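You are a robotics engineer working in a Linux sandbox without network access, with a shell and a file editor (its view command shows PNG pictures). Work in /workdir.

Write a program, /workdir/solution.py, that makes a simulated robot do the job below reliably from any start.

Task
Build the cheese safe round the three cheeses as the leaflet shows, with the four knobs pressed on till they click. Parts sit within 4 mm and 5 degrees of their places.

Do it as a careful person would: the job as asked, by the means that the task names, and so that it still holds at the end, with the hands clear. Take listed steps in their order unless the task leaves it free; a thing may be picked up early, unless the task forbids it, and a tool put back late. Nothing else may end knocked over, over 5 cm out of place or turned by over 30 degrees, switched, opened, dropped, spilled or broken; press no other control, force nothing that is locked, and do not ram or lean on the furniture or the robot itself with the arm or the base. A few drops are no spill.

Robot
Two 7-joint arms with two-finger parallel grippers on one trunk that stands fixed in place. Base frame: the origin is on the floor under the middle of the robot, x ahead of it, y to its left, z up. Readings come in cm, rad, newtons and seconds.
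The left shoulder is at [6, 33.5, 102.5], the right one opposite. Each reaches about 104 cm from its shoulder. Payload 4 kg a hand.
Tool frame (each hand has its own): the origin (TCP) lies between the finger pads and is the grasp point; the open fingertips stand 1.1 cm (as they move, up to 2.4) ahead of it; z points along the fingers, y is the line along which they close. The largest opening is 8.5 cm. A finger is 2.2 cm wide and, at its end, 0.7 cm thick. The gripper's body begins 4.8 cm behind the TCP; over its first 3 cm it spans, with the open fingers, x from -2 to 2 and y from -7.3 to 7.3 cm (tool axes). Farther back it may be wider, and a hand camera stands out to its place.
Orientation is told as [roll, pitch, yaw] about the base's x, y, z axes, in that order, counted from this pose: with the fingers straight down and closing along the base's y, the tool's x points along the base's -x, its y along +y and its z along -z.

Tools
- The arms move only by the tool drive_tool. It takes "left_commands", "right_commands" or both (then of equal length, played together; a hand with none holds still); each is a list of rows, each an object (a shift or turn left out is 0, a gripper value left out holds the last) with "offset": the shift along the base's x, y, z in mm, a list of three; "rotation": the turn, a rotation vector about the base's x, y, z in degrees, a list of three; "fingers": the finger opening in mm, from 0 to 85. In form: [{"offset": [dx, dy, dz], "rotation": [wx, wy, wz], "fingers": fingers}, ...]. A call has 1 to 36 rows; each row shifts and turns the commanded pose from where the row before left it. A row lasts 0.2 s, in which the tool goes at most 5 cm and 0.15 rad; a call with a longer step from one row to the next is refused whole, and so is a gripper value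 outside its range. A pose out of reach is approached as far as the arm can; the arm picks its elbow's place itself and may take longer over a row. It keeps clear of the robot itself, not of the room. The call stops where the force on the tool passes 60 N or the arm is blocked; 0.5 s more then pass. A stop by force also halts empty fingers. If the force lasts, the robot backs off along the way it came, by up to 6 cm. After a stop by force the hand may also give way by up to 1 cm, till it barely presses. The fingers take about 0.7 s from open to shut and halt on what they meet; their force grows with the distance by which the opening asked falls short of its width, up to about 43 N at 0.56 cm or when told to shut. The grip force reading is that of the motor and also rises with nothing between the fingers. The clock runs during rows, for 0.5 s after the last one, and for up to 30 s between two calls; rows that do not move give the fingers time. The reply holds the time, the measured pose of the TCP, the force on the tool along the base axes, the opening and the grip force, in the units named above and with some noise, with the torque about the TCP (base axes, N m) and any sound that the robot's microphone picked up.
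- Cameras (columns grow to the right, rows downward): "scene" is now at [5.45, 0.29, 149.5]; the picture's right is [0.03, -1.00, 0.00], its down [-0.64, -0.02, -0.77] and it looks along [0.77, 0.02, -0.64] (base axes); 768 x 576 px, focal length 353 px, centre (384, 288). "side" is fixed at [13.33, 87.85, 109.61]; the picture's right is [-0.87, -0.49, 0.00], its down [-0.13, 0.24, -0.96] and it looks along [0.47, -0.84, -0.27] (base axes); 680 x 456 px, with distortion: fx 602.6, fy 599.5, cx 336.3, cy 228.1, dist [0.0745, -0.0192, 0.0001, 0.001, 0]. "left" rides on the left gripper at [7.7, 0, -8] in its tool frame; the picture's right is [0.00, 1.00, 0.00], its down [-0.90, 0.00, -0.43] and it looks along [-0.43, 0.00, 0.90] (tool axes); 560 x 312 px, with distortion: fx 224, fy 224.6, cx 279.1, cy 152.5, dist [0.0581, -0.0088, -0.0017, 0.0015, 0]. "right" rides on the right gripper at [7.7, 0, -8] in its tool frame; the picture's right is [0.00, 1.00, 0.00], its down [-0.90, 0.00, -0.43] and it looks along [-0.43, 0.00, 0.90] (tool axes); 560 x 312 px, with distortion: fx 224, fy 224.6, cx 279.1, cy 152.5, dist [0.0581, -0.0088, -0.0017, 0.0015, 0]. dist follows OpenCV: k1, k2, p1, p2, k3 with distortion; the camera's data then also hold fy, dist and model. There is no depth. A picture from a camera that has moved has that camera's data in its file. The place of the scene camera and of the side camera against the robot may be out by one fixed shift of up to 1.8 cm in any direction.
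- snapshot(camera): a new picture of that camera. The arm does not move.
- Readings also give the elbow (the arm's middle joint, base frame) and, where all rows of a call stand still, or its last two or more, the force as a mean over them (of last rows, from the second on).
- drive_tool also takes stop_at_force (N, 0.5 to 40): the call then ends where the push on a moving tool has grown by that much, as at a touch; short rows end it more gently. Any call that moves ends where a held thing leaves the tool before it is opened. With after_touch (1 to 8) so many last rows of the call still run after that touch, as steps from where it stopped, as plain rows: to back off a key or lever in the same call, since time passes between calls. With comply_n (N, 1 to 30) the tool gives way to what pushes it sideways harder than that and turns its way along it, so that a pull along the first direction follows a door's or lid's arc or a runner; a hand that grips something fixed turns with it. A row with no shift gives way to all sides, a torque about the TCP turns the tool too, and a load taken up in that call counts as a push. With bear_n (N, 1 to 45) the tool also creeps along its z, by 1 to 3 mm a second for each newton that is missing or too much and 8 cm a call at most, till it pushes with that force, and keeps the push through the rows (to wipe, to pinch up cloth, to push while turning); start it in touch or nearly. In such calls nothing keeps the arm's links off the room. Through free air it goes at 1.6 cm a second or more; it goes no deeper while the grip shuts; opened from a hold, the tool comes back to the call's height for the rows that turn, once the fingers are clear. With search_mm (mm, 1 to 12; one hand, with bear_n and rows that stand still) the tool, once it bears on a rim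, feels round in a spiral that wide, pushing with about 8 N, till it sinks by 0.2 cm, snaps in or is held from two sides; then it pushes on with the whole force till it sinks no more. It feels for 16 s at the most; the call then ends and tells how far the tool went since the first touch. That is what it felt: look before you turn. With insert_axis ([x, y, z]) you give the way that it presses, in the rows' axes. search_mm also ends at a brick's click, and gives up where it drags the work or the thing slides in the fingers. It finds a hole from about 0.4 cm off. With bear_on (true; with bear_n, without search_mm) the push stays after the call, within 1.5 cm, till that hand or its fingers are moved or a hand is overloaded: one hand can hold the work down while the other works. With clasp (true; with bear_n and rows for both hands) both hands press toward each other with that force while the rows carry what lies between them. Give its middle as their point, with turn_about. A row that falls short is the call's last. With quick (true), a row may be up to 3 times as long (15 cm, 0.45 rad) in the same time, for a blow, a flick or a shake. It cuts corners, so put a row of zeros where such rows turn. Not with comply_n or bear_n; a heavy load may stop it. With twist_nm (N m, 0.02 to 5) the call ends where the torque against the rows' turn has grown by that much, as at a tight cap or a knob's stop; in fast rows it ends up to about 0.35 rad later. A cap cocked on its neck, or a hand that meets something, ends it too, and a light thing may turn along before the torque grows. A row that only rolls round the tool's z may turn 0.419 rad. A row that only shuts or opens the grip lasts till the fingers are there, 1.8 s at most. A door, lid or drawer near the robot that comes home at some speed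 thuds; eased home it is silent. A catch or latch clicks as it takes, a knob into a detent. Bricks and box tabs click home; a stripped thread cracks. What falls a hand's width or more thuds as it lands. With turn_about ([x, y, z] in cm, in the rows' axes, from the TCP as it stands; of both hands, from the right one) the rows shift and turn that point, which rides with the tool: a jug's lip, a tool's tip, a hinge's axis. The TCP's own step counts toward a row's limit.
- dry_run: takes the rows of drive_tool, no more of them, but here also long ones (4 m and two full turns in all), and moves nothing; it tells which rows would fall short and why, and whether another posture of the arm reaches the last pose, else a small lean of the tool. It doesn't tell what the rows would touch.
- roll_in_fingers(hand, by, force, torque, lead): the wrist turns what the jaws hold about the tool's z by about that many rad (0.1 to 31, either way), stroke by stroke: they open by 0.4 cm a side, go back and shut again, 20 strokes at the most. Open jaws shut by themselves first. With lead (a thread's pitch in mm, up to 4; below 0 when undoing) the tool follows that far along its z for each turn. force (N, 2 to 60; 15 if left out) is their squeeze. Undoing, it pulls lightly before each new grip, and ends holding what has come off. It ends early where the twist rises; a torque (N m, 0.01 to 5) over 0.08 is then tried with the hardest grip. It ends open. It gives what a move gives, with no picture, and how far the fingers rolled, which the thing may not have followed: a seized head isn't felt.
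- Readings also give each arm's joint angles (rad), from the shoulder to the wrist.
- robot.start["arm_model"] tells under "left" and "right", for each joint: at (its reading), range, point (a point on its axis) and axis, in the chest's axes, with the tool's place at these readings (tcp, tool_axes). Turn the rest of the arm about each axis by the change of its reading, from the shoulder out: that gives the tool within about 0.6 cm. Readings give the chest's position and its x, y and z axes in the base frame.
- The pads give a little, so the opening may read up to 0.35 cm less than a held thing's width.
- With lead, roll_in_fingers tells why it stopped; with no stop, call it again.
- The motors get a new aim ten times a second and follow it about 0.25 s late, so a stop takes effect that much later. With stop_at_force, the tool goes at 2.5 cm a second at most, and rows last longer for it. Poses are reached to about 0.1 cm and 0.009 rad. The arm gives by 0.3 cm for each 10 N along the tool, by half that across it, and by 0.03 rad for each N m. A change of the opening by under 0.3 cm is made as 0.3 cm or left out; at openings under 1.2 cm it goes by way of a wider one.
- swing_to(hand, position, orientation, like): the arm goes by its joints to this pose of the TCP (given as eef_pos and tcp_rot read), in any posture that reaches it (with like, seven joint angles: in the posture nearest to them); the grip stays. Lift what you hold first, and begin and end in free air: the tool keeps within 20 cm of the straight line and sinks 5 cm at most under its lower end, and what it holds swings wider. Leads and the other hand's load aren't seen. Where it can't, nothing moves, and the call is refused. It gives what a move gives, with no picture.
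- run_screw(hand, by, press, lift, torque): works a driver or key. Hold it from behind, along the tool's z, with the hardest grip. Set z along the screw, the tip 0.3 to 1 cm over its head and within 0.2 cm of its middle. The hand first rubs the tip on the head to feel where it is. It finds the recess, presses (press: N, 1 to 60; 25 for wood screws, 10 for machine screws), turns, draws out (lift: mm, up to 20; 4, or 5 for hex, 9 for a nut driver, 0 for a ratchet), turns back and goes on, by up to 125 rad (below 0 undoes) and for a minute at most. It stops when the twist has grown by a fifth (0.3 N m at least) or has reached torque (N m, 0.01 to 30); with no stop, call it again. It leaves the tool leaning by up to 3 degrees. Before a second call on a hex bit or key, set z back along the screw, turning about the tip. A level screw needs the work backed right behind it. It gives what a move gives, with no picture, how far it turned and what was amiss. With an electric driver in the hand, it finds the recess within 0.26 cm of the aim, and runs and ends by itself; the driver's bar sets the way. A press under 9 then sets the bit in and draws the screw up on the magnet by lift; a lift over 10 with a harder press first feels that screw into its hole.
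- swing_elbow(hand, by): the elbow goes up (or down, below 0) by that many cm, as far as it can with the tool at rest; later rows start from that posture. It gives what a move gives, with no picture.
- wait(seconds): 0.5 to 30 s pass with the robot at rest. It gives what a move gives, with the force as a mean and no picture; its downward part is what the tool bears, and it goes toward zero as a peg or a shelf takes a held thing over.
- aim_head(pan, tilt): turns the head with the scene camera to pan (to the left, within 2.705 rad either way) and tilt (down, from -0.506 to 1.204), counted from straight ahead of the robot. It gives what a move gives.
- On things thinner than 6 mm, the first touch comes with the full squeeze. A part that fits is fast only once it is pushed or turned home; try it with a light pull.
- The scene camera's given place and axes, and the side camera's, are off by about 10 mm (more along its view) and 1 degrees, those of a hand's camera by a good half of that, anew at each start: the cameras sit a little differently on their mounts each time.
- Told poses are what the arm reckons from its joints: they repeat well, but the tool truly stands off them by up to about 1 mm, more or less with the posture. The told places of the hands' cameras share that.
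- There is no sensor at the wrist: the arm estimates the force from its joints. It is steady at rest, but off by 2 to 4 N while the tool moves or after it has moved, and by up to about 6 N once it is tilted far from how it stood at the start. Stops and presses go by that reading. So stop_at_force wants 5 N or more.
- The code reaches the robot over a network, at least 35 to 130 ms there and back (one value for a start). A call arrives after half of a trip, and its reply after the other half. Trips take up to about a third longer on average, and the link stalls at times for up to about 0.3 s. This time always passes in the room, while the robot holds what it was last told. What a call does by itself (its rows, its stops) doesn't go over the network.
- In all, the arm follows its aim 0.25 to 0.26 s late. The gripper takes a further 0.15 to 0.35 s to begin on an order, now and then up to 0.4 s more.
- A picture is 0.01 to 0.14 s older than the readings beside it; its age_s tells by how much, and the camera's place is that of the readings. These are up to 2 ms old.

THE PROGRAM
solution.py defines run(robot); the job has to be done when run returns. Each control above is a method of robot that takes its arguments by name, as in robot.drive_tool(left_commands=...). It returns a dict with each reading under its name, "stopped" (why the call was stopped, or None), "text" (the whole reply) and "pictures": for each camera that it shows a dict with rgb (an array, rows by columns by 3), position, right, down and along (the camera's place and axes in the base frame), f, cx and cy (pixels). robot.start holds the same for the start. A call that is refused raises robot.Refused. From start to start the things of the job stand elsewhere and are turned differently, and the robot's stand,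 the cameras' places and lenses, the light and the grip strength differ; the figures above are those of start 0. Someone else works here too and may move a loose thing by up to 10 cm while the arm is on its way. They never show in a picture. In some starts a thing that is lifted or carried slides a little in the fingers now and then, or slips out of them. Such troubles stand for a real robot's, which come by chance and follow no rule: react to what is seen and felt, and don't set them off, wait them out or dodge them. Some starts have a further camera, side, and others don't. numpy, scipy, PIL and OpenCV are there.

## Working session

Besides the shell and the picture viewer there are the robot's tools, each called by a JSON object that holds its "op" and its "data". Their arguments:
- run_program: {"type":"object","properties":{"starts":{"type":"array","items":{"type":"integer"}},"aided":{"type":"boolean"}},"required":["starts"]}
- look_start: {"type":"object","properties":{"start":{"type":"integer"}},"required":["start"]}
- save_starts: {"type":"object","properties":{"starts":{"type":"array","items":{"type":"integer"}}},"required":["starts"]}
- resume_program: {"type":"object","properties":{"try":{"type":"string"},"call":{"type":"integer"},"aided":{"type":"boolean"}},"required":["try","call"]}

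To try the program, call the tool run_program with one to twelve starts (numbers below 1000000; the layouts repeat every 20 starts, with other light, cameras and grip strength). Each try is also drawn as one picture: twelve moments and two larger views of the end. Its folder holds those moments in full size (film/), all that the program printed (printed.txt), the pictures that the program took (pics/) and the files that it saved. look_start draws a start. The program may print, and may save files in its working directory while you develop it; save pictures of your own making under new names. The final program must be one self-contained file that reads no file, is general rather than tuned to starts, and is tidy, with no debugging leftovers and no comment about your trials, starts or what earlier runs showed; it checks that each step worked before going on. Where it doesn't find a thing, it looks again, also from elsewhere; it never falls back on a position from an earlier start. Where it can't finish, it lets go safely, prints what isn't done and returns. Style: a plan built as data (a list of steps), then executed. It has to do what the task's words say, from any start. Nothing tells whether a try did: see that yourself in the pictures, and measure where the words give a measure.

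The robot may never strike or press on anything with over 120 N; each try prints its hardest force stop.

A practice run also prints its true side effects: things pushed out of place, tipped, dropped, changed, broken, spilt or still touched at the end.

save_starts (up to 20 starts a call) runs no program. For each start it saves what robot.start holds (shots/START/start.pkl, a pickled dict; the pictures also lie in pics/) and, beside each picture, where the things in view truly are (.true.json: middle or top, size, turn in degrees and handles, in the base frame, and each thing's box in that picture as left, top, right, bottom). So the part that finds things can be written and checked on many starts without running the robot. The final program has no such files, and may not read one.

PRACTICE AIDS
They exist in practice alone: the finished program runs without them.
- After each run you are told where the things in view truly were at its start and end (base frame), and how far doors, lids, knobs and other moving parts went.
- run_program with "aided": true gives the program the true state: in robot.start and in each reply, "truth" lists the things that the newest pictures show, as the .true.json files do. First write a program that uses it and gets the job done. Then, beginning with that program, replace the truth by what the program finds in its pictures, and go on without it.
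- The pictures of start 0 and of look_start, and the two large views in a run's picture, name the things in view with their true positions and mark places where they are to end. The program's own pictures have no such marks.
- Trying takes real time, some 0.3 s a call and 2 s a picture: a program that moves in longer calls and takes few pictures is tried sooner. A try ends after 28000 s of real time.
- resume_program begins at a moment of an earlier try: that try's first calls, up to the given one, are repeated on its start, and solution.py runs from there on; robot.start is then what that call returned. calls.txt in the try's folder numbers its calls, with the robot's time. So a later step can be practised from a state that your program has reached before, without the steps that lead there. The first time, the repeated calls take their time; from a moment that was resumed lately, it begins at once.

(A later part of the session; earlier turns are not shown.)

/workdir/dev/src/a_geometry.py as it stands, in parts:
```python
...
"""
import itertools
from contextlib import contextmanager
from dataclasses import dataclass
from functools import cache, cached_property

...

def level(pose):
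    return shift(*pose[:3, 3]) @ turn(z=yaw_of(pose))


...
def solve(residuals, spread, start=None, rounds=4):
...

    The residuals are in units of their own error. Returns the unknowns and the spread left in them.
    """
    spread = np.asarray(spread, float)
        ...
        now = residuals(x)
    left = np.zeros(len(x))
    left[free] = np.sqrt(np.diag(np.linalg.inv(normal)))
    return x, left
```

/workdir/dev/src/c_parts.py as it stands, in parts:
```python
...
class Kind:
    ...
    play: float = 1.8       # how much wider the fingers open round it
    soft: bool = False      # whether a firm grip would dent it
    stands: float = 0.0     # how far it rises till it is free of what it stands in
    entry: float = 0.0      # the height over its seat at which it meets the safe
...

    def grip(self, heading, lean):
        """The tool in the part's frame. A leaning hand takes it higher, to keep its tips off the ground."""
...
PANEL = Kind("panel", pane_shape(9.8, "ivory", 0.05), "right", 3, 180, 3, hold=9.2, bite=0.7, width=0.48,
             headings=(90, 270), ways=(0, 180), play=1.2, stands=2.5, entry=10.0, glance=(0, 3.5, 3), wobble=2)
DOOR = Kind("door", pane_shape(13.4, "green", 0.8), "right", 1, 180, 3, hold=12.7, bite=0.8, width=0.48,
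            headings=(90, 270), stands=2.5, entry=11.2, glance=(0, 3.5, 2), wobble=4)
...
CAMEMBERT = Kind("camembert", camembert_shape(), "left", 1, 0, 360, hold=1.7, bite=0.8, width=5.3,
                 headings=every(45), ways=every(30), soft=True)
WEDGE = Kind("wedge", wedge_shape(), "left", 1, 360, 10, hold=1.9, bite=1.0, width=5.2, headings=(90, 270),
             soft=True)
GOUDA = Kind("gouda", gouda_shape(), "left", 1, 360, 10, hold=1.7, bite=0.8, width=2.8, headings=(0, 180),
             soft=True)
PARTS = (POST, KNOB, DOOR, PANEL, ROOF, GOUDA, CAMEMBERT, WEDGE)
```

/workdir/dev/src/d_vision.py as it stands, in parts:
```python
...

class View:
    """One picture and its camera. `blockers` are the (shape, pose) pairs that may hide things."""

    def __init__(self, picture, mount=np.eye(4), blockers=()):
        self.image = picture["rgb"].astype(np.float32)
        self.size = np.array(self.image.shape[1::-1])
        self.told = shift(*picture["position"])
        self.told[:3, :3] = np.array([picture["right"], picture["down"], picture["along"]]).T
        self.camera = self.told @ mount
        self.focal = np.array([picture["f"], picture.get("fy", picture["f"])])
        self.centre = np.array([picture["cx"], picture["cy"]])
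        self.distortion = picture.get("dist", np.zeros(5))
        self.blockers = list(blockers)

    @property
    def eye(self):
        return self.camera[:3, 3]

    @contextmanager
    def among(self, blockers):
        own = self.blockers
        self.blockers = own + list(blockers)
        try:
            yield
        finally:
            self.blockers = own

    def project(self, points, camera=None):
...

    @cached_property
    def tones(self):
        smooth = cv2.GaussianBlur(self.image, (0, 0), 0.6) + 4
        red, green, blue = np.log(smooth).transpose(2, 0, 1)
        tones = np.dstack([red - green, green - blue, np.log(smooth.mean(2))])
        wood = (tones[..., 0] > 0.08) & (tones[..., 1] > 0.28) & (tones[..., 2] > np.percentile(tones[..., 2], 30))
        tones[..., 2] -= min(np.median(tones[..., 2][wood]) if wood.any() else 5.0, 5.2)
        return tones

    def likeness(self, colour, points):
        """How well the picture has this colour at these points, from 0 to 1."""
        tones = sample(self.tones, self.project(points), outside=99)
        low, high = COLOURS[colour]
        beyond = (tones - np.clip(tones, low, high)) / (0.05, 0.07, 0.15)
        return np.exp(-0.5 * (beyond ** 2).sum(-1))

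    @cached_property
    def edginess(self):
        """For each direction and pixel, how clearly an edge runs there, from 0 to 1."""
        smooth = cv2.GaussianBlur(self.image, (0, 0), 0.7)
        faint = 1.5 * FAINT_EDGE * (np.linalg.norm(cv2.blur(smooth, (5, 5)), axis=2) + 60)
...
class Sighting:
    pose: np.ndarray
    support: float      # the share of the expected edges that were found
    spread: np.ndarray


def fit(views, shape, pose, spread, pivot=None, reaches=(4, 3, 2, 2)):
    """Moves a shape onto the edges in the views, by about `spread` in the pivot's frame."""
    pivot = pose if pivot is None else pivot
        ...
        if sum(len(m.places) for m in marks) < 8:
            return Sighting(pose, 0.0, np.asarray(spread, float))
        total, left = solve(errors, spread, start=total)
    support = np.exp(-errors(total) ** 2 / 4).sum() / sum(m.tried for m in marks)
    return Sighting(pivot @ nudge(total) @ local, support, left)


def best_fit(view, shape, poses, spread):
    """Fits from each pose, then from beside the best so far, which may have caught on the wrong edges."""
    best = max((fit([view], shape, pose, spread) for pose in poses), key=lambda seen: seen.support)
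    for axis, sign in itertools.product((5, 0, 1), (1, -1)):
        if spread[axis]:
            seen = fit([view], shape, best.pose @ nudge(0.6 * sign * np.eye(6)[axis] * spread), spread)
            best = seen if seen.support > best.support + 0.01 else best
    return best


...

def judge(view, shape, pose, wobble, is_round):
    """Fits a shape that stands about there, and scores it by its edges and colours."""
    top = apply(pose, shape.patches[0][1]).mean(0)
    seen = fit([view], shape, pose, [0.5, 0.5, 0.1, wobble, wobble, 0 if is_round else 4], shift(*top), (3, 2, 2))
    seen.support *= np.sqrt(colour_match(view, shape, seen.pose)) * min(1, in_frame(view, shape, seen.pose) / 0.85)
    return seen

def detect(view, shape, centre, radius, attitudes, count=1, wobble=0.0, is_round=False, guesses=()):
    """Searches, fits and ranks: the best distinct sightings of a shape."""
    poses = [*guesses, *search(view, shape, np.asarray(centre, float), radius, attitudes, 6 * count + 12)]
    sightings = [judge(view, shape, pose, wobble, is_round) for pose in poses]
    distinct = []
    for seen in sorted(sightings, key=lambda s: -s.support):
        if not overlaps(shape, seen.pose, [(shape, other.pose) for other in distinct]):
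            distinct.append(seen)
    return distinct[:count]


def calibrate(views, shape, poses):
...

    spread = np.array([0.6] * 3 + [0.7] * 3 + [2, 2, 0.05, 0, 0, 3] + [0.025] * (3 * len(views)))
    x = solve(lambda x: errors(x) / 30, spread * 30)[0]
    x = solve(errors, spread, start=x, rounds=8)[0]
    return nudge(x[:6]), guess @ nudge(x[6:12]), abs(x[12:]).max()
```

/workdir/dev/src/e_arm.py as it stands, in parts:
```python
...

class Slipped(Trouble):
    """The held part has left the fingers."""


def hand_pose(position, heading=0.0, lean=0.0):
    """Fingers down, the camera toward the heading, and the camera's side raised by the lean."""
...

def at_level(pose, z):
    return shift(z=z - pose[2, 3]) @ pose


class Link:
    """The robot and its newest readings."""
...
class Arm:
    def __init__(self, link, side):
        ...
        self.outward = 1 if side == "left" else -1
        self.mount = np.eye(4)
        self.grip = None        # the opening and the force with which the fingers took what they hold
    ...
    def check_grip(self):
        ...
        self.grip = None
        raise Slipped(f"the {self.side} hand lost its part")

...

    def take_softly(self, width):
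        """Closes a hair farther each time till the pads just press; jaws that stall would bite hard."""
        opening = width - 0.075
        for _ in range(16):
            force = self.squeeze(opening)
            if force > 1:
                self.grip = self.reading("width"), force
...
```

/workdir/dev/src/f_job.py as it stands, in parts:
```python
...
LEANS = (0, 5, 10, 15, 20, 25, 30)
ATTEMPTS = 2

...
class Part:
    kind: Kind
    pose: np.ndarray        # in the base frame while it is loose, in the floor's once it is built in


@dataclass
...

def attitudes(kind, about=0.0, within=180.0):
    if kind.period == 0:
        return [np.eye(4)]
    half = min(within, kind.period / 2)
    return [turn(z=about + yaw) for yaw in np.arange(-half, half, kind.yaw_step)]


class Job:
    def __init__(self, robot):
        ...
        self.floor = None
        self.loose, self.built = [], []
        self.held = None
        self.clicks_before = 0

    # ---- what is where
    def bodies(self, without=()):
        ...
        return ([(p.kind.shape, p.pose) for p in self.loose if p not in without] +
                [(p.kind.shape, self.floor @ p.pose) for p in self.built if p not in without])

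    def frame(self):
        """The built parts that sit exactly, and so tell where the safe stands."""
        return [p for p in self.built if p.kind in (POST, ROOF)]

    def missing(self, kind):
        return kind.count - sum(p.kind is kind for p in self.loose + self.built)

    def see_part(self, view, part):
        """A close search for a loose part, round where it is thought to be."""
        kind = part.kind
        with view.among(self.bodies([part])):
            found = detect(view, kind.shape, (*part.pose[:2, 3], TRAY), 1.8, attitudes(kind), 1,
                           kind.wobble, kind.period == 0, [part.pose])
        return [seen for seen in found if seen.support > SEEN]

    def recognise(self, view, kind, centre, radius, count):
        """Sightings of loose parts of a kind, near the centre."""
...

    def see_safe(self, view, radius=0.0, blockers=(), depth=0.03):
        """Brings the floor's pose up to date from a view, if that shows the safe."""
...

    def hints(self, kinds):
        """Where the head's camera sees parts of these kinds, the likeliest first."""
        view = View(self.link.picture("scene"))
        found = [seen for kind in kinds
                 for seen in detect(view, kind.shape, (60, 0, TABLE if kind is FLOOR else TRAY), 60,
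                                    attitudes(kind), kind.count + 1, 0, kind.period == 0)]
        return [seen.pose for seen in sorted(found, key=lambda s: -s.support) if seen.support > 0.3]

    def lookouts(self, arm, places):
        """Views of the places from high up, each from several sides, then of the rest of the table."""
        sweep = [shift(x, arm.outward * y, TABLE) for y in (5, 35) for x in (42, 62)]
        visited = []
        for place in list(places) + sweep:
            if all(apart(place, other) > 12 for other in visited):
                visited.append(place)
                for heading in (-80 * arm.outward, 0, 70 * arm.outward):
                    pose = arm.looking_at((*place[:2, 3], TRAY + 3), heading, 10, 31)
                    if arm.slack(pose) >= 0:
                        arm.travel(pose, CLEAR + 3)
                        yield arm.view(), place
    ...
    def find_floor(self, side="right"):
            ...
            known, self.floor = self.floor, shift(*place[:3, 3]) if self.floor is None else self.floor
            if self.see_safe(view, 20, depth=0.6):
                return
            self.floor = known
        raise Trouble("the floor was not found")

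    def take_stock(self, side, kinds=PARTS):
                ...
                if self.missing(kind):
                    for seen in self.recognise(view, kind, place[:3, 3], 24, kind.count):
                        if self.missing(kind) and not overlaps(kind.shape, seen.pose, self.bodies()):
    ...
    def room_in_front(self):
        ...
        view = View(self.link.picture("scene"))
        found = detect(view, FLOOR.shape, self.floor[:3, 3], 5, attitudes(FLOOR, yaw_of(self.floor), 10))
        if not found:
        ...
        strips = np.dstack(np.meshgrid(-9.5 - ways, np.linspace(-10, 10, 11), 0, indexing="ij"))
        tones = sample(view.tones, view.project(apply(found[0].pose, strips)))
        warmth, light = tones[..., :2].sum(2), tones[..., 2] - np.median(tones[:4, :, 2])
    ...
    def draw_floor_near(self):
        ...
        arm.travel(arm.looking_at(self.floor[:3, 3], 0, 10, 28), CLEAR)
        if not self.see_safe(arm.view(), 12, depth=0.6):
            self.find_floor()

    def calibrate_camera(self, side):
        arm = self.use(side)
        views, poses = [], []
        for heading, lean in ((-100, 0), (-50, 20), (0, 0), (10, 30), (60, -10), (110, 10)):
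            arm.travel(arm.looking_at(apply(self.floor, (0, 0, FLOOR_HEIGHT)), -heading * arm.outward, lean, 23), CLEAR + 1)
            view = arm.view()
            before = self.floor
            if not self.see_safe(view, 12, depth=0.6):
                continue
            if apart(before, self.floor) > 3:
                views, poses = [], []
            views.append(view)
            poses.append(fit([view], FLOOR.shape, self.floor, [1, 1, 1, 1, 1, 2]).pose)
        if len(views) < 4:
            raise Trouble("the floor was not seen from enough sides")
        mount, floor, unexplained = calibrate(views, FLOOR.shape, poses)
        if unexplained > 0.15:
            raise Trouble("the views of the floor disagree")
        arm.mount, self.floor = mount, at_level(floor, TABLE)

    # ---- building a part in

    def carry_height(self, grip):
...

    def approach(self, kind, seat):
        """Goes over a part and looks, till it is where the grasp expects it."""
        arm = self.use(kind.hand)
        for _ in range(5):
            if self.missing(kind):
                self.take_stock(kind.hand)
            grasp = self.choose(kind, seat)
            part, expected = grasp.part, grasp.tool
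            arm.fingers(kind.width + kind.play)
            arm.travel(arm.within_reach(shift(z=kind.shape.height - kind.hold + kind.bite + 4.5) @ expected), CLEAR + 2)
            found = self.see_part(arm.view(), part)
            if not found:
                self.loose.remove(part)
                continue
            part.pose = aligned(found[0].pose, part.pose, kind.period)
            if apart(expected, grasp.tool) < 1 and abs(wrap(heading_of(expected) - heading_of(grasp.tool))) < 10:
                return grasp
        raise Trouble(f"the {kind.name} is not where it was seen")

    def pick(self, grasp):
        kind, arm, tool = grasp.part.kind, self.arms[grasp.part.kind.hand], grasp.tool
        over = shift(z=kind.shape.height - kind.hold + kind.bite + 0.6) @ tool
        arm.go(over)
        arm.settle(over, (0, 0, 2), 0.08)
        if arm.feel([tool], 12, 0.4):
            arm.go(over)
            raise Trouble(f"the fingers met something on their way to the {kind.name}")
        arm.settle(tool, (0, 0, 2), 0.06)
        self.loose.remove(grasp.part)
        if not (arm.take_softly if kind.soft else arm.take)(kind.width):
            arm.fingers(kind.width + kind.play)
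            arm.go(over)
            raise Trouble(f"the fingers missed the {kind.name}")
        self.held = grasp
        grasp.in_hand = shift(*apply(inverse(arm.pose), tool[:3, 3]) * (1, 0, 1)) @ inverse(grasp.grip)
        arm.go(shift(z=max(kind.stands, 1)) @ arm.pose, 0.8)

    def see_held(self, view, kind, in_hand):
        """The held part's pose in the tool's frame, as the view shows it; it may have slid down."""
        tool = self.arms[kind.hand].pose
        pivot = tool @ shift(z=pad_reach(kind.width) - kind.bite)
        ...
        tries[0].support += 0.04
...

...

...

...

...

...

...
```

```bash
cd /workdir && sed -n 1,40p runs/028_start17/log.txt | cut -c1-200; grep -h " inspect " runs/028*/log.txt | cut -c1-70 | awk '{printf "%s %s %s %s %s %s %s; ",$3,$4,$5,$7,$8,$9,$10} NR%4==0{print ""}'
```

```text
== move the arms aside  (call 0, 0 s real)
== find the floor  (call 6, 8 s real)
  p0 hints [[48.0, -10.0], [47.0, 18.0]]
  p1 safe True (48.85 -8.82 74.00 y-21.9 t0.0) 0.86 0.86 0.86 0.86 0.86 [([48.8, -9.3, 75.3], -112.0, 0)]
== bring the floor within reach  (call 12, 12 s real)
== calibrate the left camera  (call 12, 12 s real)
  p2 safe True (48.54 -9.53 74.00 y-22.3 t0.0) 0.87 0.87 0.87 0.87 0.87 [([48.8, -9.3, 75.3], -112.0, 0)]
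  p3 safe True (48.63 -9.32 74.00 y-22.3 t0.0) 0.87 0.87 0.87 0.87 0.87 [([48.8, -9.3, 75.3], -112.0, 0)]
  p4 safe True (48.55 -9.39 74.00 y-22.3 t0.0) 0.85 0.85 0.85 0.85 0.85 [([48.8, -9.3, 75.3], -112.0, 0)]
  p5 safe True (48.81 -9.38 74.00 y-22.3 t0.0) 0.85 0.85 0.85 0.85 0.85 [([48.8, -9.3, 75.3], -112.0, 0)]
  p6 safe True (48.58 -9.28 74.00 y-22.4 t0.0) 0.88 0.88 0.88 0.88 0.88 [([48.8, -9.3, 75.3], -112.0, 0)]
  p7 safe True (48.65 -9.48 74.00 y-22.3 t0.0) 0.83 0.83 0.83 0.83 0.83 [([48.8, -9.3, 75.3], -112.0, 0)]
  calibrate [-0.06 0.14 -0.45 | -0.0 0.4 -0.5] (48.61 -9.44 74.02 y-21.8 t0.0) 0.019
== calibrate the right camera  (call 45, 33 s real)
  p8 safe True (48.48 -10.02 74.00 y-21.9 t0.0) 0.92 0.92 0.92 0.92 0.49 [([48.8, -9.3, 75.3], -112.0, 0)]
  p9 safe True (48.83 -9.54 74.00 y-21.9 t0.0) 0.89 0.89 0.44 0.41 0.40 [([48.8, -9.3, 75.3], -112.0, 0)]
  p10 safe True (49.52 -9.40 74.00 y-21.9 t0.0) 0.87 0.87 0.87 0.55 0.42 [([48.8, -9.3, 75.3], -112.0, 0)]
  p11 safe False (49.52 -9.40 74.00 y-21.9 t0.0) 0.33 0.32 0.32 0.31 0.30 [([48.8, -9.3, 75.3], -112.0, 0)]
  p12 safe False (49.52 -9.40 74.00 y-21.9 t0.0) 0.36 0.36 0.36 0.36 0.35 [([48.8, -9.3, 75.3], -112.0, 0)]
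    #77 t105 r {'hand': 'right', 'by': 2.2275280602464136} [50.49, -12.13, 92.44] F [1.4, 1.0, 0.4] w 8.51 0.0  
  p13 safe False (49.52 -9.40 74.00 y-21.9 t0.0) 0.35 0.34 0.33 0.33 0.32 [([48.8, -9.3, 75.3], -112.0, 0)]
  TROUBLE Trouble('the floor was not seen from enough sides')
== calibrate the right camera  (call 83, 57 s real)
  p14 safe False (49.52 -9.40 74.00 y-21.9 t0.0) 0.42 0.41 0.39 0.35 0.35 [([48.8, -9.3, 75.3], -112.0, 0)]
  p15 safe False (49.52 -9.40 74.00 y-21.9 t0.0) 0.32 0.31 0.31 0.31 0.30 [([48.8, -9.3, 75.3], -112.0, 0)]
  p16 safe False (49.52 -9.40 74.00 y-21.9 t0.0) 0.34 0.34 0.34 0.34 0.34 [([48.8, -9.3, 75.3], -112.0, 0)]
  p17 safe False (49.52 -9.40 74.00 y-21.9 t0.0) 0.33 0.33 0.32 0.32 0.32 [([48.8, -9.3, 75.3], -112.0, 0)]
  p18 safe False (49.52 -9.40 74.00 y-21.9 t0.0) 0.36 0.35 0.34 0.34 0.34 [([48.8, -9.3, 75.3], -112.0, 0)]
  p19 safe False (49.52 -9.40 74.00 y-21.9 t0.0) 0.32 0.31 0.31 0.31 0.31 [([48.8, -9.3, 75.3], -112.0, 0)]
  TROUBLE Trouble('the floor was not seen from enough sides')
elbows 34.02 36.01 calls 119 real 79
[-0.09 0.06 -0.13 0.3 0.4 -0.2] 0.79; [-0.20 -0.04 -0.06 -0.1 0.6 1.0] 0.76; [-0.12 0.01 -0.14 -0.0 0.1 -0.1] 0.89; [0.02 -0.20 -0.10 -0.6 -0.0 0.2] 0.85; 
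[0.08 0.02 -0.10 -0.4 0.2 0.0] 0.97; [0.03 0.05 0.03 -0.1 0.1 0.2] 0.87; [-0.09 0.07 -0.07 -0.0 -0.8 0.2] 0.95; [0.02 -0.00 0.13 0.0 0.0 -0.1] 0.81; 
[0.01 -0.00 0.12 0.0 -0.0 0.2] 0.74; [0.00 -0.00 0.14 0.0 -0.0 0.0] 0.75; [-0.01 0.00 -0.02 0.2 -0.2 -0.1] 0.92; [-0.00 -0.06 0.10 0.2 0.3 0.4] 0.88; 
[-0.07 -0.04 0.14 -0.2 -0.2 0.0] 0.84; [-0.02 0.05 -0.01 -0.3 0.1 0.0] 0.88; [-0.06 -0.04 -0.06 -0.5 0.6 -0.0] 0.64; [0.01 0.05 0.03 0.4 0.3 -0.0] 0.75; 
[-0.05 0.02 -0.16 0.1 0.1 -0.4] 0.80; [-0.13 -0.04 -0.11 -0.3 0.3 0.2] 0.73; [-0.11 0.00 -0.16 -0.0 0.3 0.1] 0.88; [0.04 -0.09 -0.17 -0.1 -0.2 -0.1] 0.89; 
[0.01 0.06 -0.06 -0.1 -0.0 -0.0] 0.98; [-0.04 -0.05 0.01 0.1 0.1 0.4] 0.86; [0.00 -0.06 -0.07 0.1 -0.4 0.8] 0.94; [-0.02 -0.00 0.13 0.0 -0.1 -0.1] 0.84; 
[-0.05 -0.00 0.12 0.0 -0.1 -0.2] 0.81; [-0.02 -0.00 0.14 0.0 -0.1 -0.4] 0.76; [0.04 -0.01 -0.03 0.0 0.2 0.2] 0.92; [-0.11 0.03 -0.06 0.0 0.2 -0.2] 0.95; 
[0.08 -0.02 -0.17 -0.9 0.0 0.0] 0.60; [-0.11 -0.04 -0.16 0.2 0.3 -0.0] 0.70; [0.06 -0.08 -0.25 -0.1 0.6 0.0] 0.56; [-0.06 -0.05 -0.15 -0.4 -0.4 0.0] 0.69; 
[-0.04 -0.07 -0.15 0.1 0.2 0.0] 0.90; [-0.11 -0.08 -0.03 -0.7 0.4 0.5] 0.75; [-0.04 0.12 -0.09 0.3 0.2 -0.2] 0.87; [0.05 0.03 -0.11 0.2 -0.2 -0.2] 0.88; 
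[-0.01 -0.11 -0.11 -0.2 0.1 0.1] 0.90; [0.15 -0.02 -0.07 -0.1 -0.6 -0.5] 0.90; [-0.01 0.09 -0.09 0.2 0.1 0.3] 0.89; [0.01 -0.09 -0.05 -0.3 -0.1 0.4] 0.81; 
[0.08 0.09 -0.14 -0.1 0.3 -0.0] 0.97; [0.04 -0.09 -0.01 0.1 -0.3 0.0] 0.82; [0.03 0.01 0.01 0.1 -1.0 -0.6] 0.93; [0.04 0.00 0.14 -0.0 0.0 0.2] 0.68; 
[-0.04 -0.00 0.14 0.0 -0.0 -0.1] 0.79; [0.04 0.00 0.13 -0.0 0.0 -0.1] 0.77; [-0.00 0.00 -0.05 0.1 -0.1 -0.1] 0.90; [-0.04 -0.11 0.16 -0.6 0.1 -0.1] 0.96; 
[0.01 -0.07 -0.12 -0.3 0.1 -0.0] 0.77; [0.02 -0.05 -0.16 -0.4 0.3 -0.0] 0.84; [-0.05 -0.18 -0.28 -0.2 0.1 0.0] 0.68; [-0.00 0.07 0.04 -0.3 -0.0 0.0] 0.80; 
```

```bash
cd /workdir && python3 - <<'E'
import sys; sys.path.insert(0,'dev')
from ed import sub
sub('src/d_vision.py',
('''    """One picture and its camera. `blockers` are the (shape, pose) pairs that may hide things."""

    def __init__(self, picture, mount=np.eye(4), blockers=()):''',
'''    """One picture and its camera. `blockers` are the (shape, pose) pairs that may hide things.

    Without a calibrated mount the view is rough: things may seem to stand higher or lower than they do.
    """

    def __init__(self, picture, mount=None, fingers=()):'''),
('''        self.camera = self.told @ mount
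''','''        self.rough = mount is None
        self.camera = self.told if self.rough else self.told @ mount
'''),
('''        self.blockers = list(blockers)

''','''        self.fingers = self.blockers = list(fingers)

'''),
('''        beyond = (tones - np.clip(tones, low, high)) / (0.05, 0.07, 0.15)
        return np.exp(-0.5 * (beyond ** 2).sum(-1))
''','''        beyond = (tones - np.clip(tones, low, high)) / (0.05, 0.07, 0.15)
        likeness = np.exp(-0.5 * (beyond ** 2).sum(-1))
        for shape, pose in self.fingers:
            alike, local = likeness > 0.05, inverse(pose)
            likeness[alike] *= ~shape.hides(apply(local, self.eye), apply(local, points[alike]), 0)
        return likeness
'''),
('''    support: float      # the share of the expected edges that were found
    spread: np.ndarray
''','''    support: float      # the share of the expected edges that were found


def best(sightings):
    return max(sightings, key=lambda seen: seen.support)
'''),
('return Sighting(pose, 0.0, np.asarray(spread, float))','return Sighting(pose, 0.0)'),
('total, left = solve(errors, spread, start=total)','total = solve(errors, spread, start=total)'),
('@ local, support, left)','@ local, support)'),
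('''def best_fit(view, shape, poses, spread):
    """Fits from each pose, then from beside the best so far, which may have caught on the wrong edges."""
    best = max((fit([view], shape, pose, spread) for pose in poses), key=lambda seen: seen.support)
    for axis, sign in itertools.product((5, 0, 1), (1, -1)):
        if spread[axis]:
            seen = fit([view], shape, best.pose @ nudge(0.6 * sign * np.eye(6)[axis] * spread), spread)
            best = seen if seen.support > best.support + 0.01 else best
    return best
''','''def best_fit(views, shape, poses, spread, pivot=None):
    """Fits from each pose, then from beside the best so far, which may have caught on the wrong edges."""
    seen = best(fit(views, shape, pose, spread, pivot) for pose in poses)
    for axis, sign in itertools.product((5, 0, 1, 2), (0.6, -0.6)):
        if spread[axis] > 0.15:
            about = seen.pose if pivot is None else pivot
            beside = about @ nudge(sign * np.eye(6)[axis] * spread) @ inverse(about) @ seen.pose
            other = fit(views, shape, beside, spread, pivot)
            seen = other if other.support > seen.support + 0.01 else seen
    return seen
'''),
('''def judge(view, shape, pose, wobble, is_round):
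    """Fits a shape that stands about there, and scores it by its edges and colours."""
    top = apply(pose, shape.patches[0][1]).mean(0)
    seen = fit([view], shape, pose, [0.5, 0.5, 0.1, wobble, wobble, 0 if is_round else 4], shift(*top), (3, 2, 2))
''','''def judge(view, kind, pose):
    """Fits a part that stands about there, and scores it by its edges and colours."""
    shape = kind.shape
    seen = fit([view], shape, pose, kind.doubt, shift(*apply(pose, shape.patches[0][1]).mean(0)), (3, 2, 2))
'''),
('''def detect(view, shape, centre, radius, attitudes, count=1, wobble=0.0, is_round=False, guesses=()):
    """Searches, fits and ranks: the best distinct sightings of a shape."""
    poses = [*guesses, *search(view, shape, np.asarray(centre, float), radius, attitudes, 6 * count + 12)]
    sightings = [judge(view, shape, pose, wobble, is_round) for pose in poses]
    distinct = []
    for seen in sorted(sightings, key=lambda s: -s.support):
        if not overlaps(shape, seen.pose, [(shape, other.pose) for other in distinct]):
            distinct.append(seen)
    return distinct[:count]
''','''def detect(view, kind, centre, radius, count=1, guesses=()):
    """Searches, fits and ranks: the best distinct sightings of a kind of part."""
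    poses = [*guesses, *search(view, kind.shape, np.asarray(centre, float), radius, kind.attitudes(), 8 * count + 12)]
    distinct = []
    for seen in sorted((judge(view, kind, pose) for pose in poses), key=lambda s: -s.support):
        if len(distinct) < count and not overlaps(kind.shape, seen.pose, [(kind.shape, s.pose) for s in distinct]):
            beside = [at_level(shift(*way) @ seen.pose, centre[2]) for way in circle(0.3, count=4)]
            distinct.append(best([seen] + [judge(view, kind, pose) for pose in beside]))
    return distinct
'''),
('''    spread = np.array([0.6] * 3 + [0.7] * 3 + [2, 2, 0.05, 0, 0, 3] + [0.025] * (3 * len(views)))
    x = solve(lambda x: errors(x) / 30, spread * 30)[0]
    x = solve(errors, spread, start=x, rounds=8)[0]
''','''    spread = np.array([0.6, 0.6, 1.2] + [0.7] * 3 + [2, 2, 0.05, 0, 0, 3] + [0.025] * (3 * len(views)))
    x = solve(errors, spread, start=solve(lambda x: errors(x) / 30, spread * 30), rounds=8)
'''))
sub('src/a_geometry.py',
('''    The residuals are in units of their own error. Returns the unknowns and the spread left in them.
''','''    The residuals are in units of their own error.
'''),
('''    left = np.zeros(len(x))
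    left[free] = np.sqrt(np.diag(np.linalg.inv(normal)))
    return x, left
''','''    return x
'''),
('''def level(pose):
    return shift(*pose[:3, 3]) @ turn(z=yaw_of(pose))
''','''def at_level(pose, z):
    return shift(z=z - pose[2, 3]) @ pose
'''))
sub('src/e_arm.py',('''def at_level(pose, z):
    return shift(z=z - pose[2, 3]) @ pose


''',''),
('self.mount = np.eye(4)','self.mount = None       # how its camera truly sits, once that is measured'),
('''    def take_softly(self, width):
        """Closes a hair farther each time till the pads just press; jaws that stall would bite hard."""''',
'''    def take_softly(self, width, enough):
        """Closes a hair farther each time till the pads press hard enough; jaws that stall would bite."""'''),
('if force > 1:','if force > enough:'),('for _ in range(16):','for _ in range(20):'))
sub('src/c_parts.py',
('    soft: bool = False      # whether a firm grip would dent it\n','    soft: float = 0.0       # if a firm grip would dent it: the force that carries it, in newtons\n'),
('ways=every(30), soft=True)','ways=every(30), soft=1.6)'),
('''headings=(90, 270),
             soft=True)''','''headings=(90, 270),
             soft=1.2)'''),
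('''headings=(0, 180),
             soft=True)''','''headings=(0, 180),
             soft=1.2)'''),
('''    def grip(self, heading, lean):''','''    @property
    def doubt(self):
        """How far off a first guess at a standing part may be."""
        return np.array([0.5, 0.5, 0.1, self.wobble, self.wobble, 4 * (self.period > 0)])

    def attitudes(self, about=0.0):
        return [turn(z=about + yaw) for yaw in np.arange(-self.period / 2, self.period / 2, self.yaw_step)] or [np.eye(4)]

    def grip(self, heading, lean):'''))
E
```

```text
(no output)
```

```bash
cd /workdir && python3 - <<'E'
import sys,re; sys.path.insert(0,'dev')
from ed import sub
sub('src/a_geometry.py',('import itertools\nfrom contextlib import contextmanager\n','import copy\nimport itertools\n'),('from functools import cache, cached_property','from functools import cache'))
sub('src/d_vision.py',
('''    @contextmanager
    def among(self, blockers):
        own = self.blockers
        self.blockers = own + list(blockers)
        try:
            yield
        finally:
            self.blockers = own
''','''    def among(self, blockers):
        """The same view, with more things in it that may hide a shape."""
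        view = copy.copy(self)
        view.blockers = self.blockers + list(blockers)
        return view
'''),
('''        self.fingers = self.blockers = list(fingers)
''','''        self.fingers = self.blockers = list(fingers)
        self.tones, self.edginess = tones_of(self.image), edginess_of(self.image)
'''),
('''    @cached_property
    def tones(self):
        smooth = cv2.GaussianBlur(self.image, (0, 0), 0.6) + 4
        red, green, blue = np.log(smooth).transpose(2, 0, 1)
        tones = np.dstack([red - green, green - blue, np.log(smooth.mean(2))])
        wood = (tones[..., 0] > 0.08) & (tones[..., 1] > 0.28) & (tones[..., 2] > np.percentile(tones[..., 2], 30))
        tones[..., 2] -= min(np.median(tones[..., 2][wood]) if wood.any() else 5.0, 5.2)
        return tones

''',''),
('''
    @cached_property
    def edginess(self):
        """For each direction and pixel, how clearly an edge runs there, from 0 to 1."""
        smooth = cv2.GaussianBlur(self.image, (0, 0), 0.7)
        faint = 1.5 * FAINT_EDGE * (np.linalg.norm(cv2.blur(smooth, (5, 5)), axis=2) + 60)
        dx, dy = (cv2.Sobel(smooth, -1, k, 1 - k, scale=1 / 8) for k in (1, 0))
        xx, xy, yy = (cv2.GaussianBlur((a * b).sum(2), (0, 0), 0.8) for a, b in ((dx, dx), (dx, dy), (dy, dy)))
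        angles = np.arange(BEARINGS)[:, None, None] * 2 * np.pi / BEARINGS
        across = (xx - yy) * np.cos(angles).astype(np.float32) + 2 * xy * np.sin(angles).astype(np.float32)
        return np.maximum(across, 0) / (xx + yy + faint ** 2)
''',''),
('''class View:
''','''def tones_of(image):
    """Each pixel in the terms of COLOURS."""
    smooth = cv2.GaussianBlur(image, (0, 0), 0.6) + 4
    red, green, blue = np.log(smooth).transpose(2, 0, 1)
    tones = np.dstack([red - green, green - blue, np.log(smooth.mean(2))])
    wood = (tones[..., 0] > 0.08) & (tones[..., 1] > 0.28) & (tones[..., 2] > np.percentile(tones[..., 2], 30))
    tones[..., 2] -= min(np.median(tones[..., 2][wood]) if wood.any() else 5.0, 5.2)
    return tones


def edginess_of(image):
    """For each direction and pixel, how clearly an edge runs there, from 0 to 1."""
    smooth = cv2.GaussianBlur(image, (0, 0), 0.7)
    faint = 1.5 * FAINT_EDGE * (np.linalg.norm(cv2.blur(smooth, (5, 5)), axis=2) + 60)
    dx, dy = (cv2.Sobel(smooth, -1, k, 1 - k, scale=1 / 8) for k in (1, 0))
    xx, xy, yy = (cv2.GaussianBlur((a * b).sum(2), (0, 0), 0.8) for a, b in ((dx, dx), (dx, dy), (dy, dy)))
    angles = np.arange(BEARINGS, dtype=np.float32)[:, None, None] * 2 * np.pi / BEARINGS
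    return np.maximum((xx - yy) * np.cos(angles) + 2 * xy * np.sin(angles), 0) / (xx + yy + faint ** 2)


class View:
'''))
s=open('dev/src/f_job.py').read()
def repl(name,new,cls=True):
    global s
    ind='    ' if cls else ''
    m=re.search(r'^%sdef %s\(.*?(?=^\n?%s(?:def |# ----|@)|^\n\n\S)'%(ind,name,ind),s,re.S|re.M); assert m,name
    s=s[:m.start()]+new.strip('\n')+('\n' if new else '')+s[m.end():]
s=s.replace('''def attitudes(kind, about=0.0, within=180.0):
    if kind.period == 0:
        return [np.eye(4)]
    half = min(within, kind.period / 2)
    return [turn(z=about + yaw) for yaw in np.arange(-half, half, kind.yaw_step)]


''','')
s=s.replace('''once it is built in
''','''once it is built in
    ground: float = TRAY    # the height of what it stands on while it is loose
''')
s=s.replace('''        self.loose, self.built = [], []
        self.held = None
        self.clicks_before = 0
''','''        self.loose = []
        self.built = {}         # by the name of the seat
        self.held = None        # a grasp
        self.clicks_before = 0  # as the newest part came to the safe
''')
s=s.replace('for p in self.built if p not in without','for p in self.built.values() if p not in without').replace('for p in self.built if p.kind in','for p in self.built.values() if p.kind in').replace('self.loose + self.built)','[*self.loose, *self.built.values()])')
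repl('see_part','''
    def see_part(self, view, part):
        """A close search for a part, round where it is thought to be."""
        guess = at_level(part.pose, part.ground)
        found = detect(view, part.kind, guess[:3, 3], 1.8, 1, [guess])
        return [Sighting(aligned(seen.pose, guess, part.kind.period), seen.support)
                for seen in found if seen.support > SEEN]
''')
repl('recognise','''
    def recognise(self, view, kind, centre, radius):
        """Sightings of parts of a kind near the centre, other than the known ones."""
        view = view.among(self.bodies())
        return [seen for rough in detect(view, kind, (*centre[:2], TRAY), radius, kind.count) if rough.support > 0.3
                for seen in self.see_part(view, Part(kind, rough.pose))]
''')
repl('see_safe','''
    def see_safe(self, view, radius=0.0):
        """Brings the floor's pose up to date from a view, and returns the sighting if there is one."""
        frame = self.frame()
        shape = Assembly([(FLOOR.shape, np.eye(4))] + [(p.kind.shape, p.pose) for p in frame])
        view = view.among(self.bodies(frame))
        starts = [self.floor]
        for height in (0, -1.3, 1.3) if view.rough else (0,) if radius else ():
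            starts += search(view, shape, self.floor[:3, 3] + (0, 0, height), radius,
                             FLOOR.attitudes(yaw_of(self.floor)), 5)
        seen = best_fit([view], shape, starts, [0.4, 0.4, 0.8 if view.rough else 0.03, 0, 0, 1.5])
        if seen.support > SEEN:
            self.floor = at_level(seen.pose, TABLE)
            return seen
        return None
''')
repl('hints','''
    def hints(self, kinds):
        """Where the head's camera sees parts of these kinds, the likeliest first."""
        view = View(self.link.picture("scene"))
        found = [seen for kind in kinds
                 for seen in detect(view, kind, (60, 0, TABLE if kind is FLOOR else TRAY), 60, kind.count + 1)]
        return [seen.pose for seen in sorted(found, key=lambda s: -s.support) if seen.support > 0.3]

    def views_of(self, arm, point, distance):
        """Views of a point from above, from several sides in turn."""
        for heading in (-80, 0, 70):
            pose = arm.looking_at(point, heading * arm.outward, 10, distance)
            pose = at_level(pose, max(pose[2, 3], CLEAR + 2))
            if arm.slack(pose) >= 0:
                arm.travel(pose, CLEAR + 3)
                yield arm.view()
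''')
repl('lookouts','''
    def lookouts(self, arm, places):
        """Views of the places from high up, then of the rest of the table."""
        sweep = [shift(x, arm.outward * y, TABLE) for y in (5, 35) for x in (42, 62)]
        visited = []
        for place in list(places) + sweep:
            if all(apart(place, other) > 12 for other in visited):
                visited.append(place)
                for view in self.views_of(arm, (*place[:2, 3], TRAY + 3), 31):
                    yield view, place
''')
s=s.replace('self.see_safe(view, 20, depth=0.6)','self.see_safe(view, 20)').replace('place[:3, 3], 24, kind.count)','place[:3, 3], 24)').replace('arm.view(), 12, depth=0.6)','arm.view(), 12)')
s=s.replace('detect(view, FLOOR.shape, self.floor[:3, 3], 5, attitudes(FLOOR, yaw_of(self.floor), 10))','self.see_part(view, Part(FLOOR, self.floor, TABLE))')
s=s.replace('''        found = self.see_part(view, Part(FLOOR, self.floor, TABLE))
''','''        found = detect(view, FLOOR, self.floor[:3, 3], 5)
''').replace('apply(found[0].pose, strips)','apply(aligned(found[0].pose, self.floor, FLOOR.period), strips)')
repl('calibrate_camera','''
    def calibrate_camera(self, side):
        arm = self.use(side)
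        views, poses = [], []
        for heading, lean in ((-100, 0), (-50, 20), (0, 0), (10, 30), (60, -10), (110, 10)):
            middle = apply(self.floor, (0, 0, FLOOR_HEIGHT))
            arm.travel(arm.looking_at(middle, -heading * arm.outward, lean, 23), CLEAR + 1)
            view = arm.view()
            seen = self.see_safe(view, 12)
            if not seen:
                continue
            if apart(shift(*middle), self.floor) > 3:
                views, poses = [], []
            views.append(view)
            poses.append(fit([view], FLOOR.shape, seen.pose, [1, 1, 1, 1, 1, 2]).pose)
        if len(views) < 4:
            raise Trouble("the floor was not seen from enough sides")
        mount, floor, unexplained = calibrate(views, FLOOR.shape, poses)
        if unexplained > 0.15:
            raise Trouble("the views of the floor disagree")
        arm.mount, self.floor = mount, at_level(floor, TABLE)
''')
repl('approach','''
    def approach(self, kind, seat):
        """Goes over a part and looks, till it is where the grasp expects it."""
        arm = self.use(kind.hand)
        for _ in range(5):
            if self.missing(kind):
                self.take_stock(kind.hand)
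            grasp = self.choose(kind, seat)
            part, expected = grasp.part, grasp.tool
            arm.fingers(kind.width + kind.play)
            arm.travel(arm.within_reach(shift(z=kind.reach_over + 4.5) @ expected), CLEAR + 2)
            view = arm.view().among(self.bodies([part]))
            found = self.see_part(view, part)
            if not found:
                self.loose.remove(part)
                continue
            part.pose = found[0].pose
            if apart(expected, grasp.tool) < 1 and abs(wrap(heading_of(expected) - heading_of(grasp.tool))) < 10:
                return grasp, view
        raise Trouble(f"the {kind.name} is not where it was seen")

    def straddle(self, grasp, earlier):
        """Lowers the open fingers round the part, and centres them on what a last look shows."""
        part, kind, arm, tool = grasp.part, grasp.part.kind, self.arms[grasp.part.kind.hand], grasp.tool
        over = shift(z=kind.reach_over + 0.6) @ tool
        arm.go(over)
        arm.settle(over, (0, 0, 2), 0.08)
        if arm.feel([tool], 12, 0.4):
            raise Trouble(f"the fingers met something on their way to the {kind.name}")
        views = [earlier, arm.view().among(self.bodies([part]))]
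        seen = best_fit(views, kind.shape, [part.pose], kind.doubt * (0.6, 0.6, 2.5, 1, 1, 0.6),
                        shift(*apply(part.pose, (0, 0, kind.hold))))
        part.pose = seen.pose
        if seen.support < SEEN or np.linalg.norm((grasp.tool - tool)[:3, 3]) > 0.8:
            raise Trouble(f"the {kind.name} is not between the fingers")
        arm.settle(grasp.tool, (0, 0, 2), 0.06)
''')
repl('pick','''
    def pick(self, kind, seat):
        grasp, view = self.approach(kind, seat)
        arm = self.arms[kind.hand]
        self.straddle(grasp, view)
        if not (arm.take_softly(kind.width, kind.soft) if kind.soft else arm.take(kind.width)):
            arm.fingers(kind.width + kind.play)
            raise Trouble(f"the fingers missed the {kind.name}")
        self.loose.remove(grasp.part)
        self.held = grasp
        grasp.in_hand = shift(*apply(inverse(arm.pose), grasp.tool[:3, 3]) * (1, 0, 1)) @ inverse(grasp.grip)
        arm.go(shift(z=max(kind.stands, 1)) @ arm.pose, 0.8)
''')
repl('see_held','''
    def see_held(self, view, kind, in_hand):
        """The held part's pose in the tool's frame, as the view shows it; it may have slid."""
        tool = self.arms[kind.hand].pose
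        pivot = tool @ shift(z=pad_reach(kind.width) - kind.bite)
        depth, drops = (0, (0,)) if kind.soft else (0.12, (0, 0.3, 0.6, 1.0))
        spread = [0.2, 0.04, depth, 0.3, 1.0 * (kind.period > 0), 0.3 * (kind.period > 0)]
        tries = [fit([view], kind.shape, shift(z=-drop) @ tool @ shift(along) @ in_hand, spread, pivot)
                 for drop in drops for along in (0, 0.35, -0.35)]
        tries[0].support += 0.04
        return inverse(tool) @ best(tries).pose if best(tries).support > 0.3 else in_hand
''')
s=s.replace('''self.see_safe(view, radius, [(kind.shape, arm.pose @ grasp.in_hand)])''','''self.see_safe(view.among([(kind.shape, arm.pose @ grasp.in_hand)]), radius)''')
s=s.replace('shift(z=kind.shape.height - kind.hold + kind.bite + 1) @ arm.pose','shift(z=kind.reach_over + 1) @ arm.pose')
repl('inspect','''
    def inspect(self, name):
        """Makes sure that a built part sits on its seat. If it doesn't, it counts as loose again."""
        part = self.built[name]
        kind, arm = part.kind, self.use(part.kind.hand)
        top = apply(self.floor @ part.pose, (0, 0, kind.shape.height))
        arm.go(arm.within_reach(at_level(arm.pose, max(arm.pose[2, 3] + 3, CLEAR + 2))))
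        arm.fingers(WIDE)
        views = []
        for view in itertools.chain([arm.view()], self.views_of(arm, top, 22)):
            self.see_safe(view, 1) or self.see_safe(view, 14)
            place = self.floor @ part.pose
            views.append(view.among(self.bodies([part]) + [(FLOOR.shape, self.floor)]))
            found = self.see_part(views[-1], Part(kind, place, place[2, 3]))
            if found and kind.sits(inverse(place) @ found[0].pose):
                return
        del self.built[name]
        starts = [seen.pose for seen in found] + [shift(z=z) @ place for z in np.arange(0, kind.entry + 0.5, 0.5)]
        seen = best_fit(views, kind.shape, starts, kind.doubt * (1, 1, 3, 1, 1, 1))
        if seen.support > SEEN:
            self.loose.append(Part(kind, seen.pose, seen.pose[2, 3]))
        raise Trouble(f"the {name} is not on its seat")
''')
repl('build_in','''
    def build_in(self, name):
        """Puts a part on its seat unless it is there already, and checks it."""
        kind, seat = SEATS[name]
        if name not in self.built:
            if self.held is None:
                self.pick(kind, seat)
            grasp = self.held
            self.clicks_before = self.link.clicks
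            self.put_in(grasp)
            self.built[name] = Part(kind, grasp.seat)
            self.let_go(grasp)
        self.inspect(name)

    def fasten(self, name):
        self.build_in(name)
        if self.link.clicks == self.clicks_before:
            self.press_home(self.built[name])
            self.inspect(name)
''')
s=s.replace('''    def press_home(self):
        """Presses the newest knob with the shut fingertips till it clicks."""
        arm, knob = self.arms[KNOB.hand], self.built[-1]
        if self.link.clicks > self.clicks_before:
            return
''','''    def press_home(self, knob):
        """Presses a knob with the shut fingertips till it clicks."""
        arm = self.arms[KNOB.hand]
''')
repl('recover','''
    def recover(self):
        """Brings the hands up, ready for another go. A part that slipped out is sought where it was first."""
        if self.held and not self.arms[self.held.part.kind.hand].grip:
            self.loose.append(self.held.part)
            self.held = None
        for arm in self.arms.values():
            if not arm.grip:
                arm.fingers(min(WIDE, arm.reading("width") + 0.4))
                arm.rise(CLEAR + 3)
                arm.fingers(WIDE)

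    def give_up(self):
        """Puts a held part back where it was taken from, and takes the hands clear."""
        if self.held:
            grasp, arm = self.held, self.arms[self.held.part.kind.hand]
            place, height = grasp.part.pose @ inverse(grasp.in_hand), self.carry_height(inverse(grasp.in_hand))
            arm.travel(arm.within_reach(at_level(place, height)), height)
            self.lower(grasp, place)
            self.let_go(grasp)
        self.use(None)
''')
s=s.replace('''def build(*names):
    return [Step(f"put in the {name}", Job.build_in, SEATS[name]) for name in names]


def fasten(*names):
    return [step for name in names for step in (*build(name), Step(f"click the {name} home", Job.press_home))]
''','''def each(verb, action, *names):
    return [Step(f"{verb} the {name}", action, (name,)) for name in names]
''')
s=s[:s.index('    *build("back left post"')]+'''    *each("stand", Job.build_in, "back left post", "back right post", "front left post", "front right post"),
    Step("find the cheeses and the roof", Job.take_stock, ("left",)),
    *each("set down", Job.build_in, "camembert", "blue cheese wedge", "gouda block"),
    *each("check", Job.build_in, "camembert", "blue cheese wedge"),
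    *each("slide in", Job.build_in, "left panel", "back panel", "right panel"),
    *each("put on", Job.build_in, "roof"),
    *each("slide in", Job.build_in, "door"),
    *each("press on", Job.fasten, "back left knob", "back right knob", "front left knob", "front right knob"),
    Step("take the hands clear", Job.use, (None,)),
]


def carry_out(job, step):
    """Tries a step till it works. Returns the last trouble if it never does."""
    last = None
    for _ in range(ATTEMPTS):
        try:
            if last:
                job.recover()
            step.action(job, *step.arguments)
            return None
        except Trouble as trouble:
            last = trouble
    return last


def run(robot):
    job = Job(robot)
    for number, step in enumerate(PLAN):
        trouble = carry_out(job, step)
        if trouble:
            carry_out(job, Step("let go safely", Job.give_up))
            print(f"Stopped: {trouble}. Not done: " + "; ".join(s.what for s in PLAN[number:]))
            return
    print("The cheese safe is built.")
'''
s=s.replace('''        """Puts a held part back where it was taken from, and takes the hands clear."""
''','''        """Puts a held part back where it was taken from, and takes the hands clear."""
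        self.recover()
''')
s=s.replace('ATTEMPTS = 2','ATTEMPTS = 3')
open('dev/src/f_job.py','w').write(s)
sub('src/c_parts.py',('''    def attitudes(self''','''    @property
    def reach_over(self):
        """How far the fingertips reach below its top."""
        return self.shape.height - self.hold + self.bite

    def sits(self, off):
        """Whether it is on its seat, when it is seen this far off that."""
        return np.linalg.norm(off[:2, 3]) < (0.22 if self.soft else 0.35) and np.linalg.norm(rotation_vector(off)) < 3

    def attitudes(self'''))
sub('src/e_arm.py',('''class Slipped(Trouble):
    """The held part has left the fingers."""


''',''),('raise Slipped(','raise Trouble('))
E
grep -n "def \|^class " dev/src/f_job.py | tr '\n' ';' | cut -c1-2500
```

```text
11:class Part:;18:class Grasp:;27:    def tool(self):;35:class Job:;36:    def __init__(self, robot):;47:    def bodies(self, without=()):;52:    def frame(self):;56:    def missing(self, kind):;59:    def see_part(self, view, part):;66:    def recognise(self, view, kind, centre, radius):;72:    def see_safe(self, view, radius=0.0):;87:    def hints(self, kinds):;94:    def views_of(self, arm, point, distance):;103:    def lookouts(self, arm, places):;113:    def use(self, side):;122:    def get_ready(self):;129:    def find_floor(self, side="right"):;139:    def take_stock(self, side, kinds=PARTS):;158:    def is_handy(self, floor, most_lean):;160:        def reaches(kind, seat, grip):;168:    def room_in_front(self):;182:    def draw_floor_near(self):;203:    def calibrate_camera(self, side):;226:    def carry_height(self, grip):;230:    def grasps(self, part, seat):;237:        def is_free(tool, points, margin):;259:    def choose(self, kind, seat):;266:    def approach(self, kind, seat):;286: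    def straddle(self, grasp, earlier):;302:    def pick(self, kind, seat):;314:    def see_held(self, view, kind, in_hand):;325:    def line_up(self, grasp):;347:    def lower(self, grasp, seated):;365:    def put_in(self, grasp):;372:    def let_go(self, grasp):;378:    def inspect(self, name):;400:    def build_in(self, name):;413:    def fasten(self, name):;419:    def press_home(self, knob):;444:    def recover(self):;455:    def give_up(self):;467:def aligned(pose, like, period):;474:class Step:;480:def seat(kind, x, y, z, yaw=0.0):;484:def each(verb, action, *names):;529:def carry_out(job, step):;543:def run(robot):;
```

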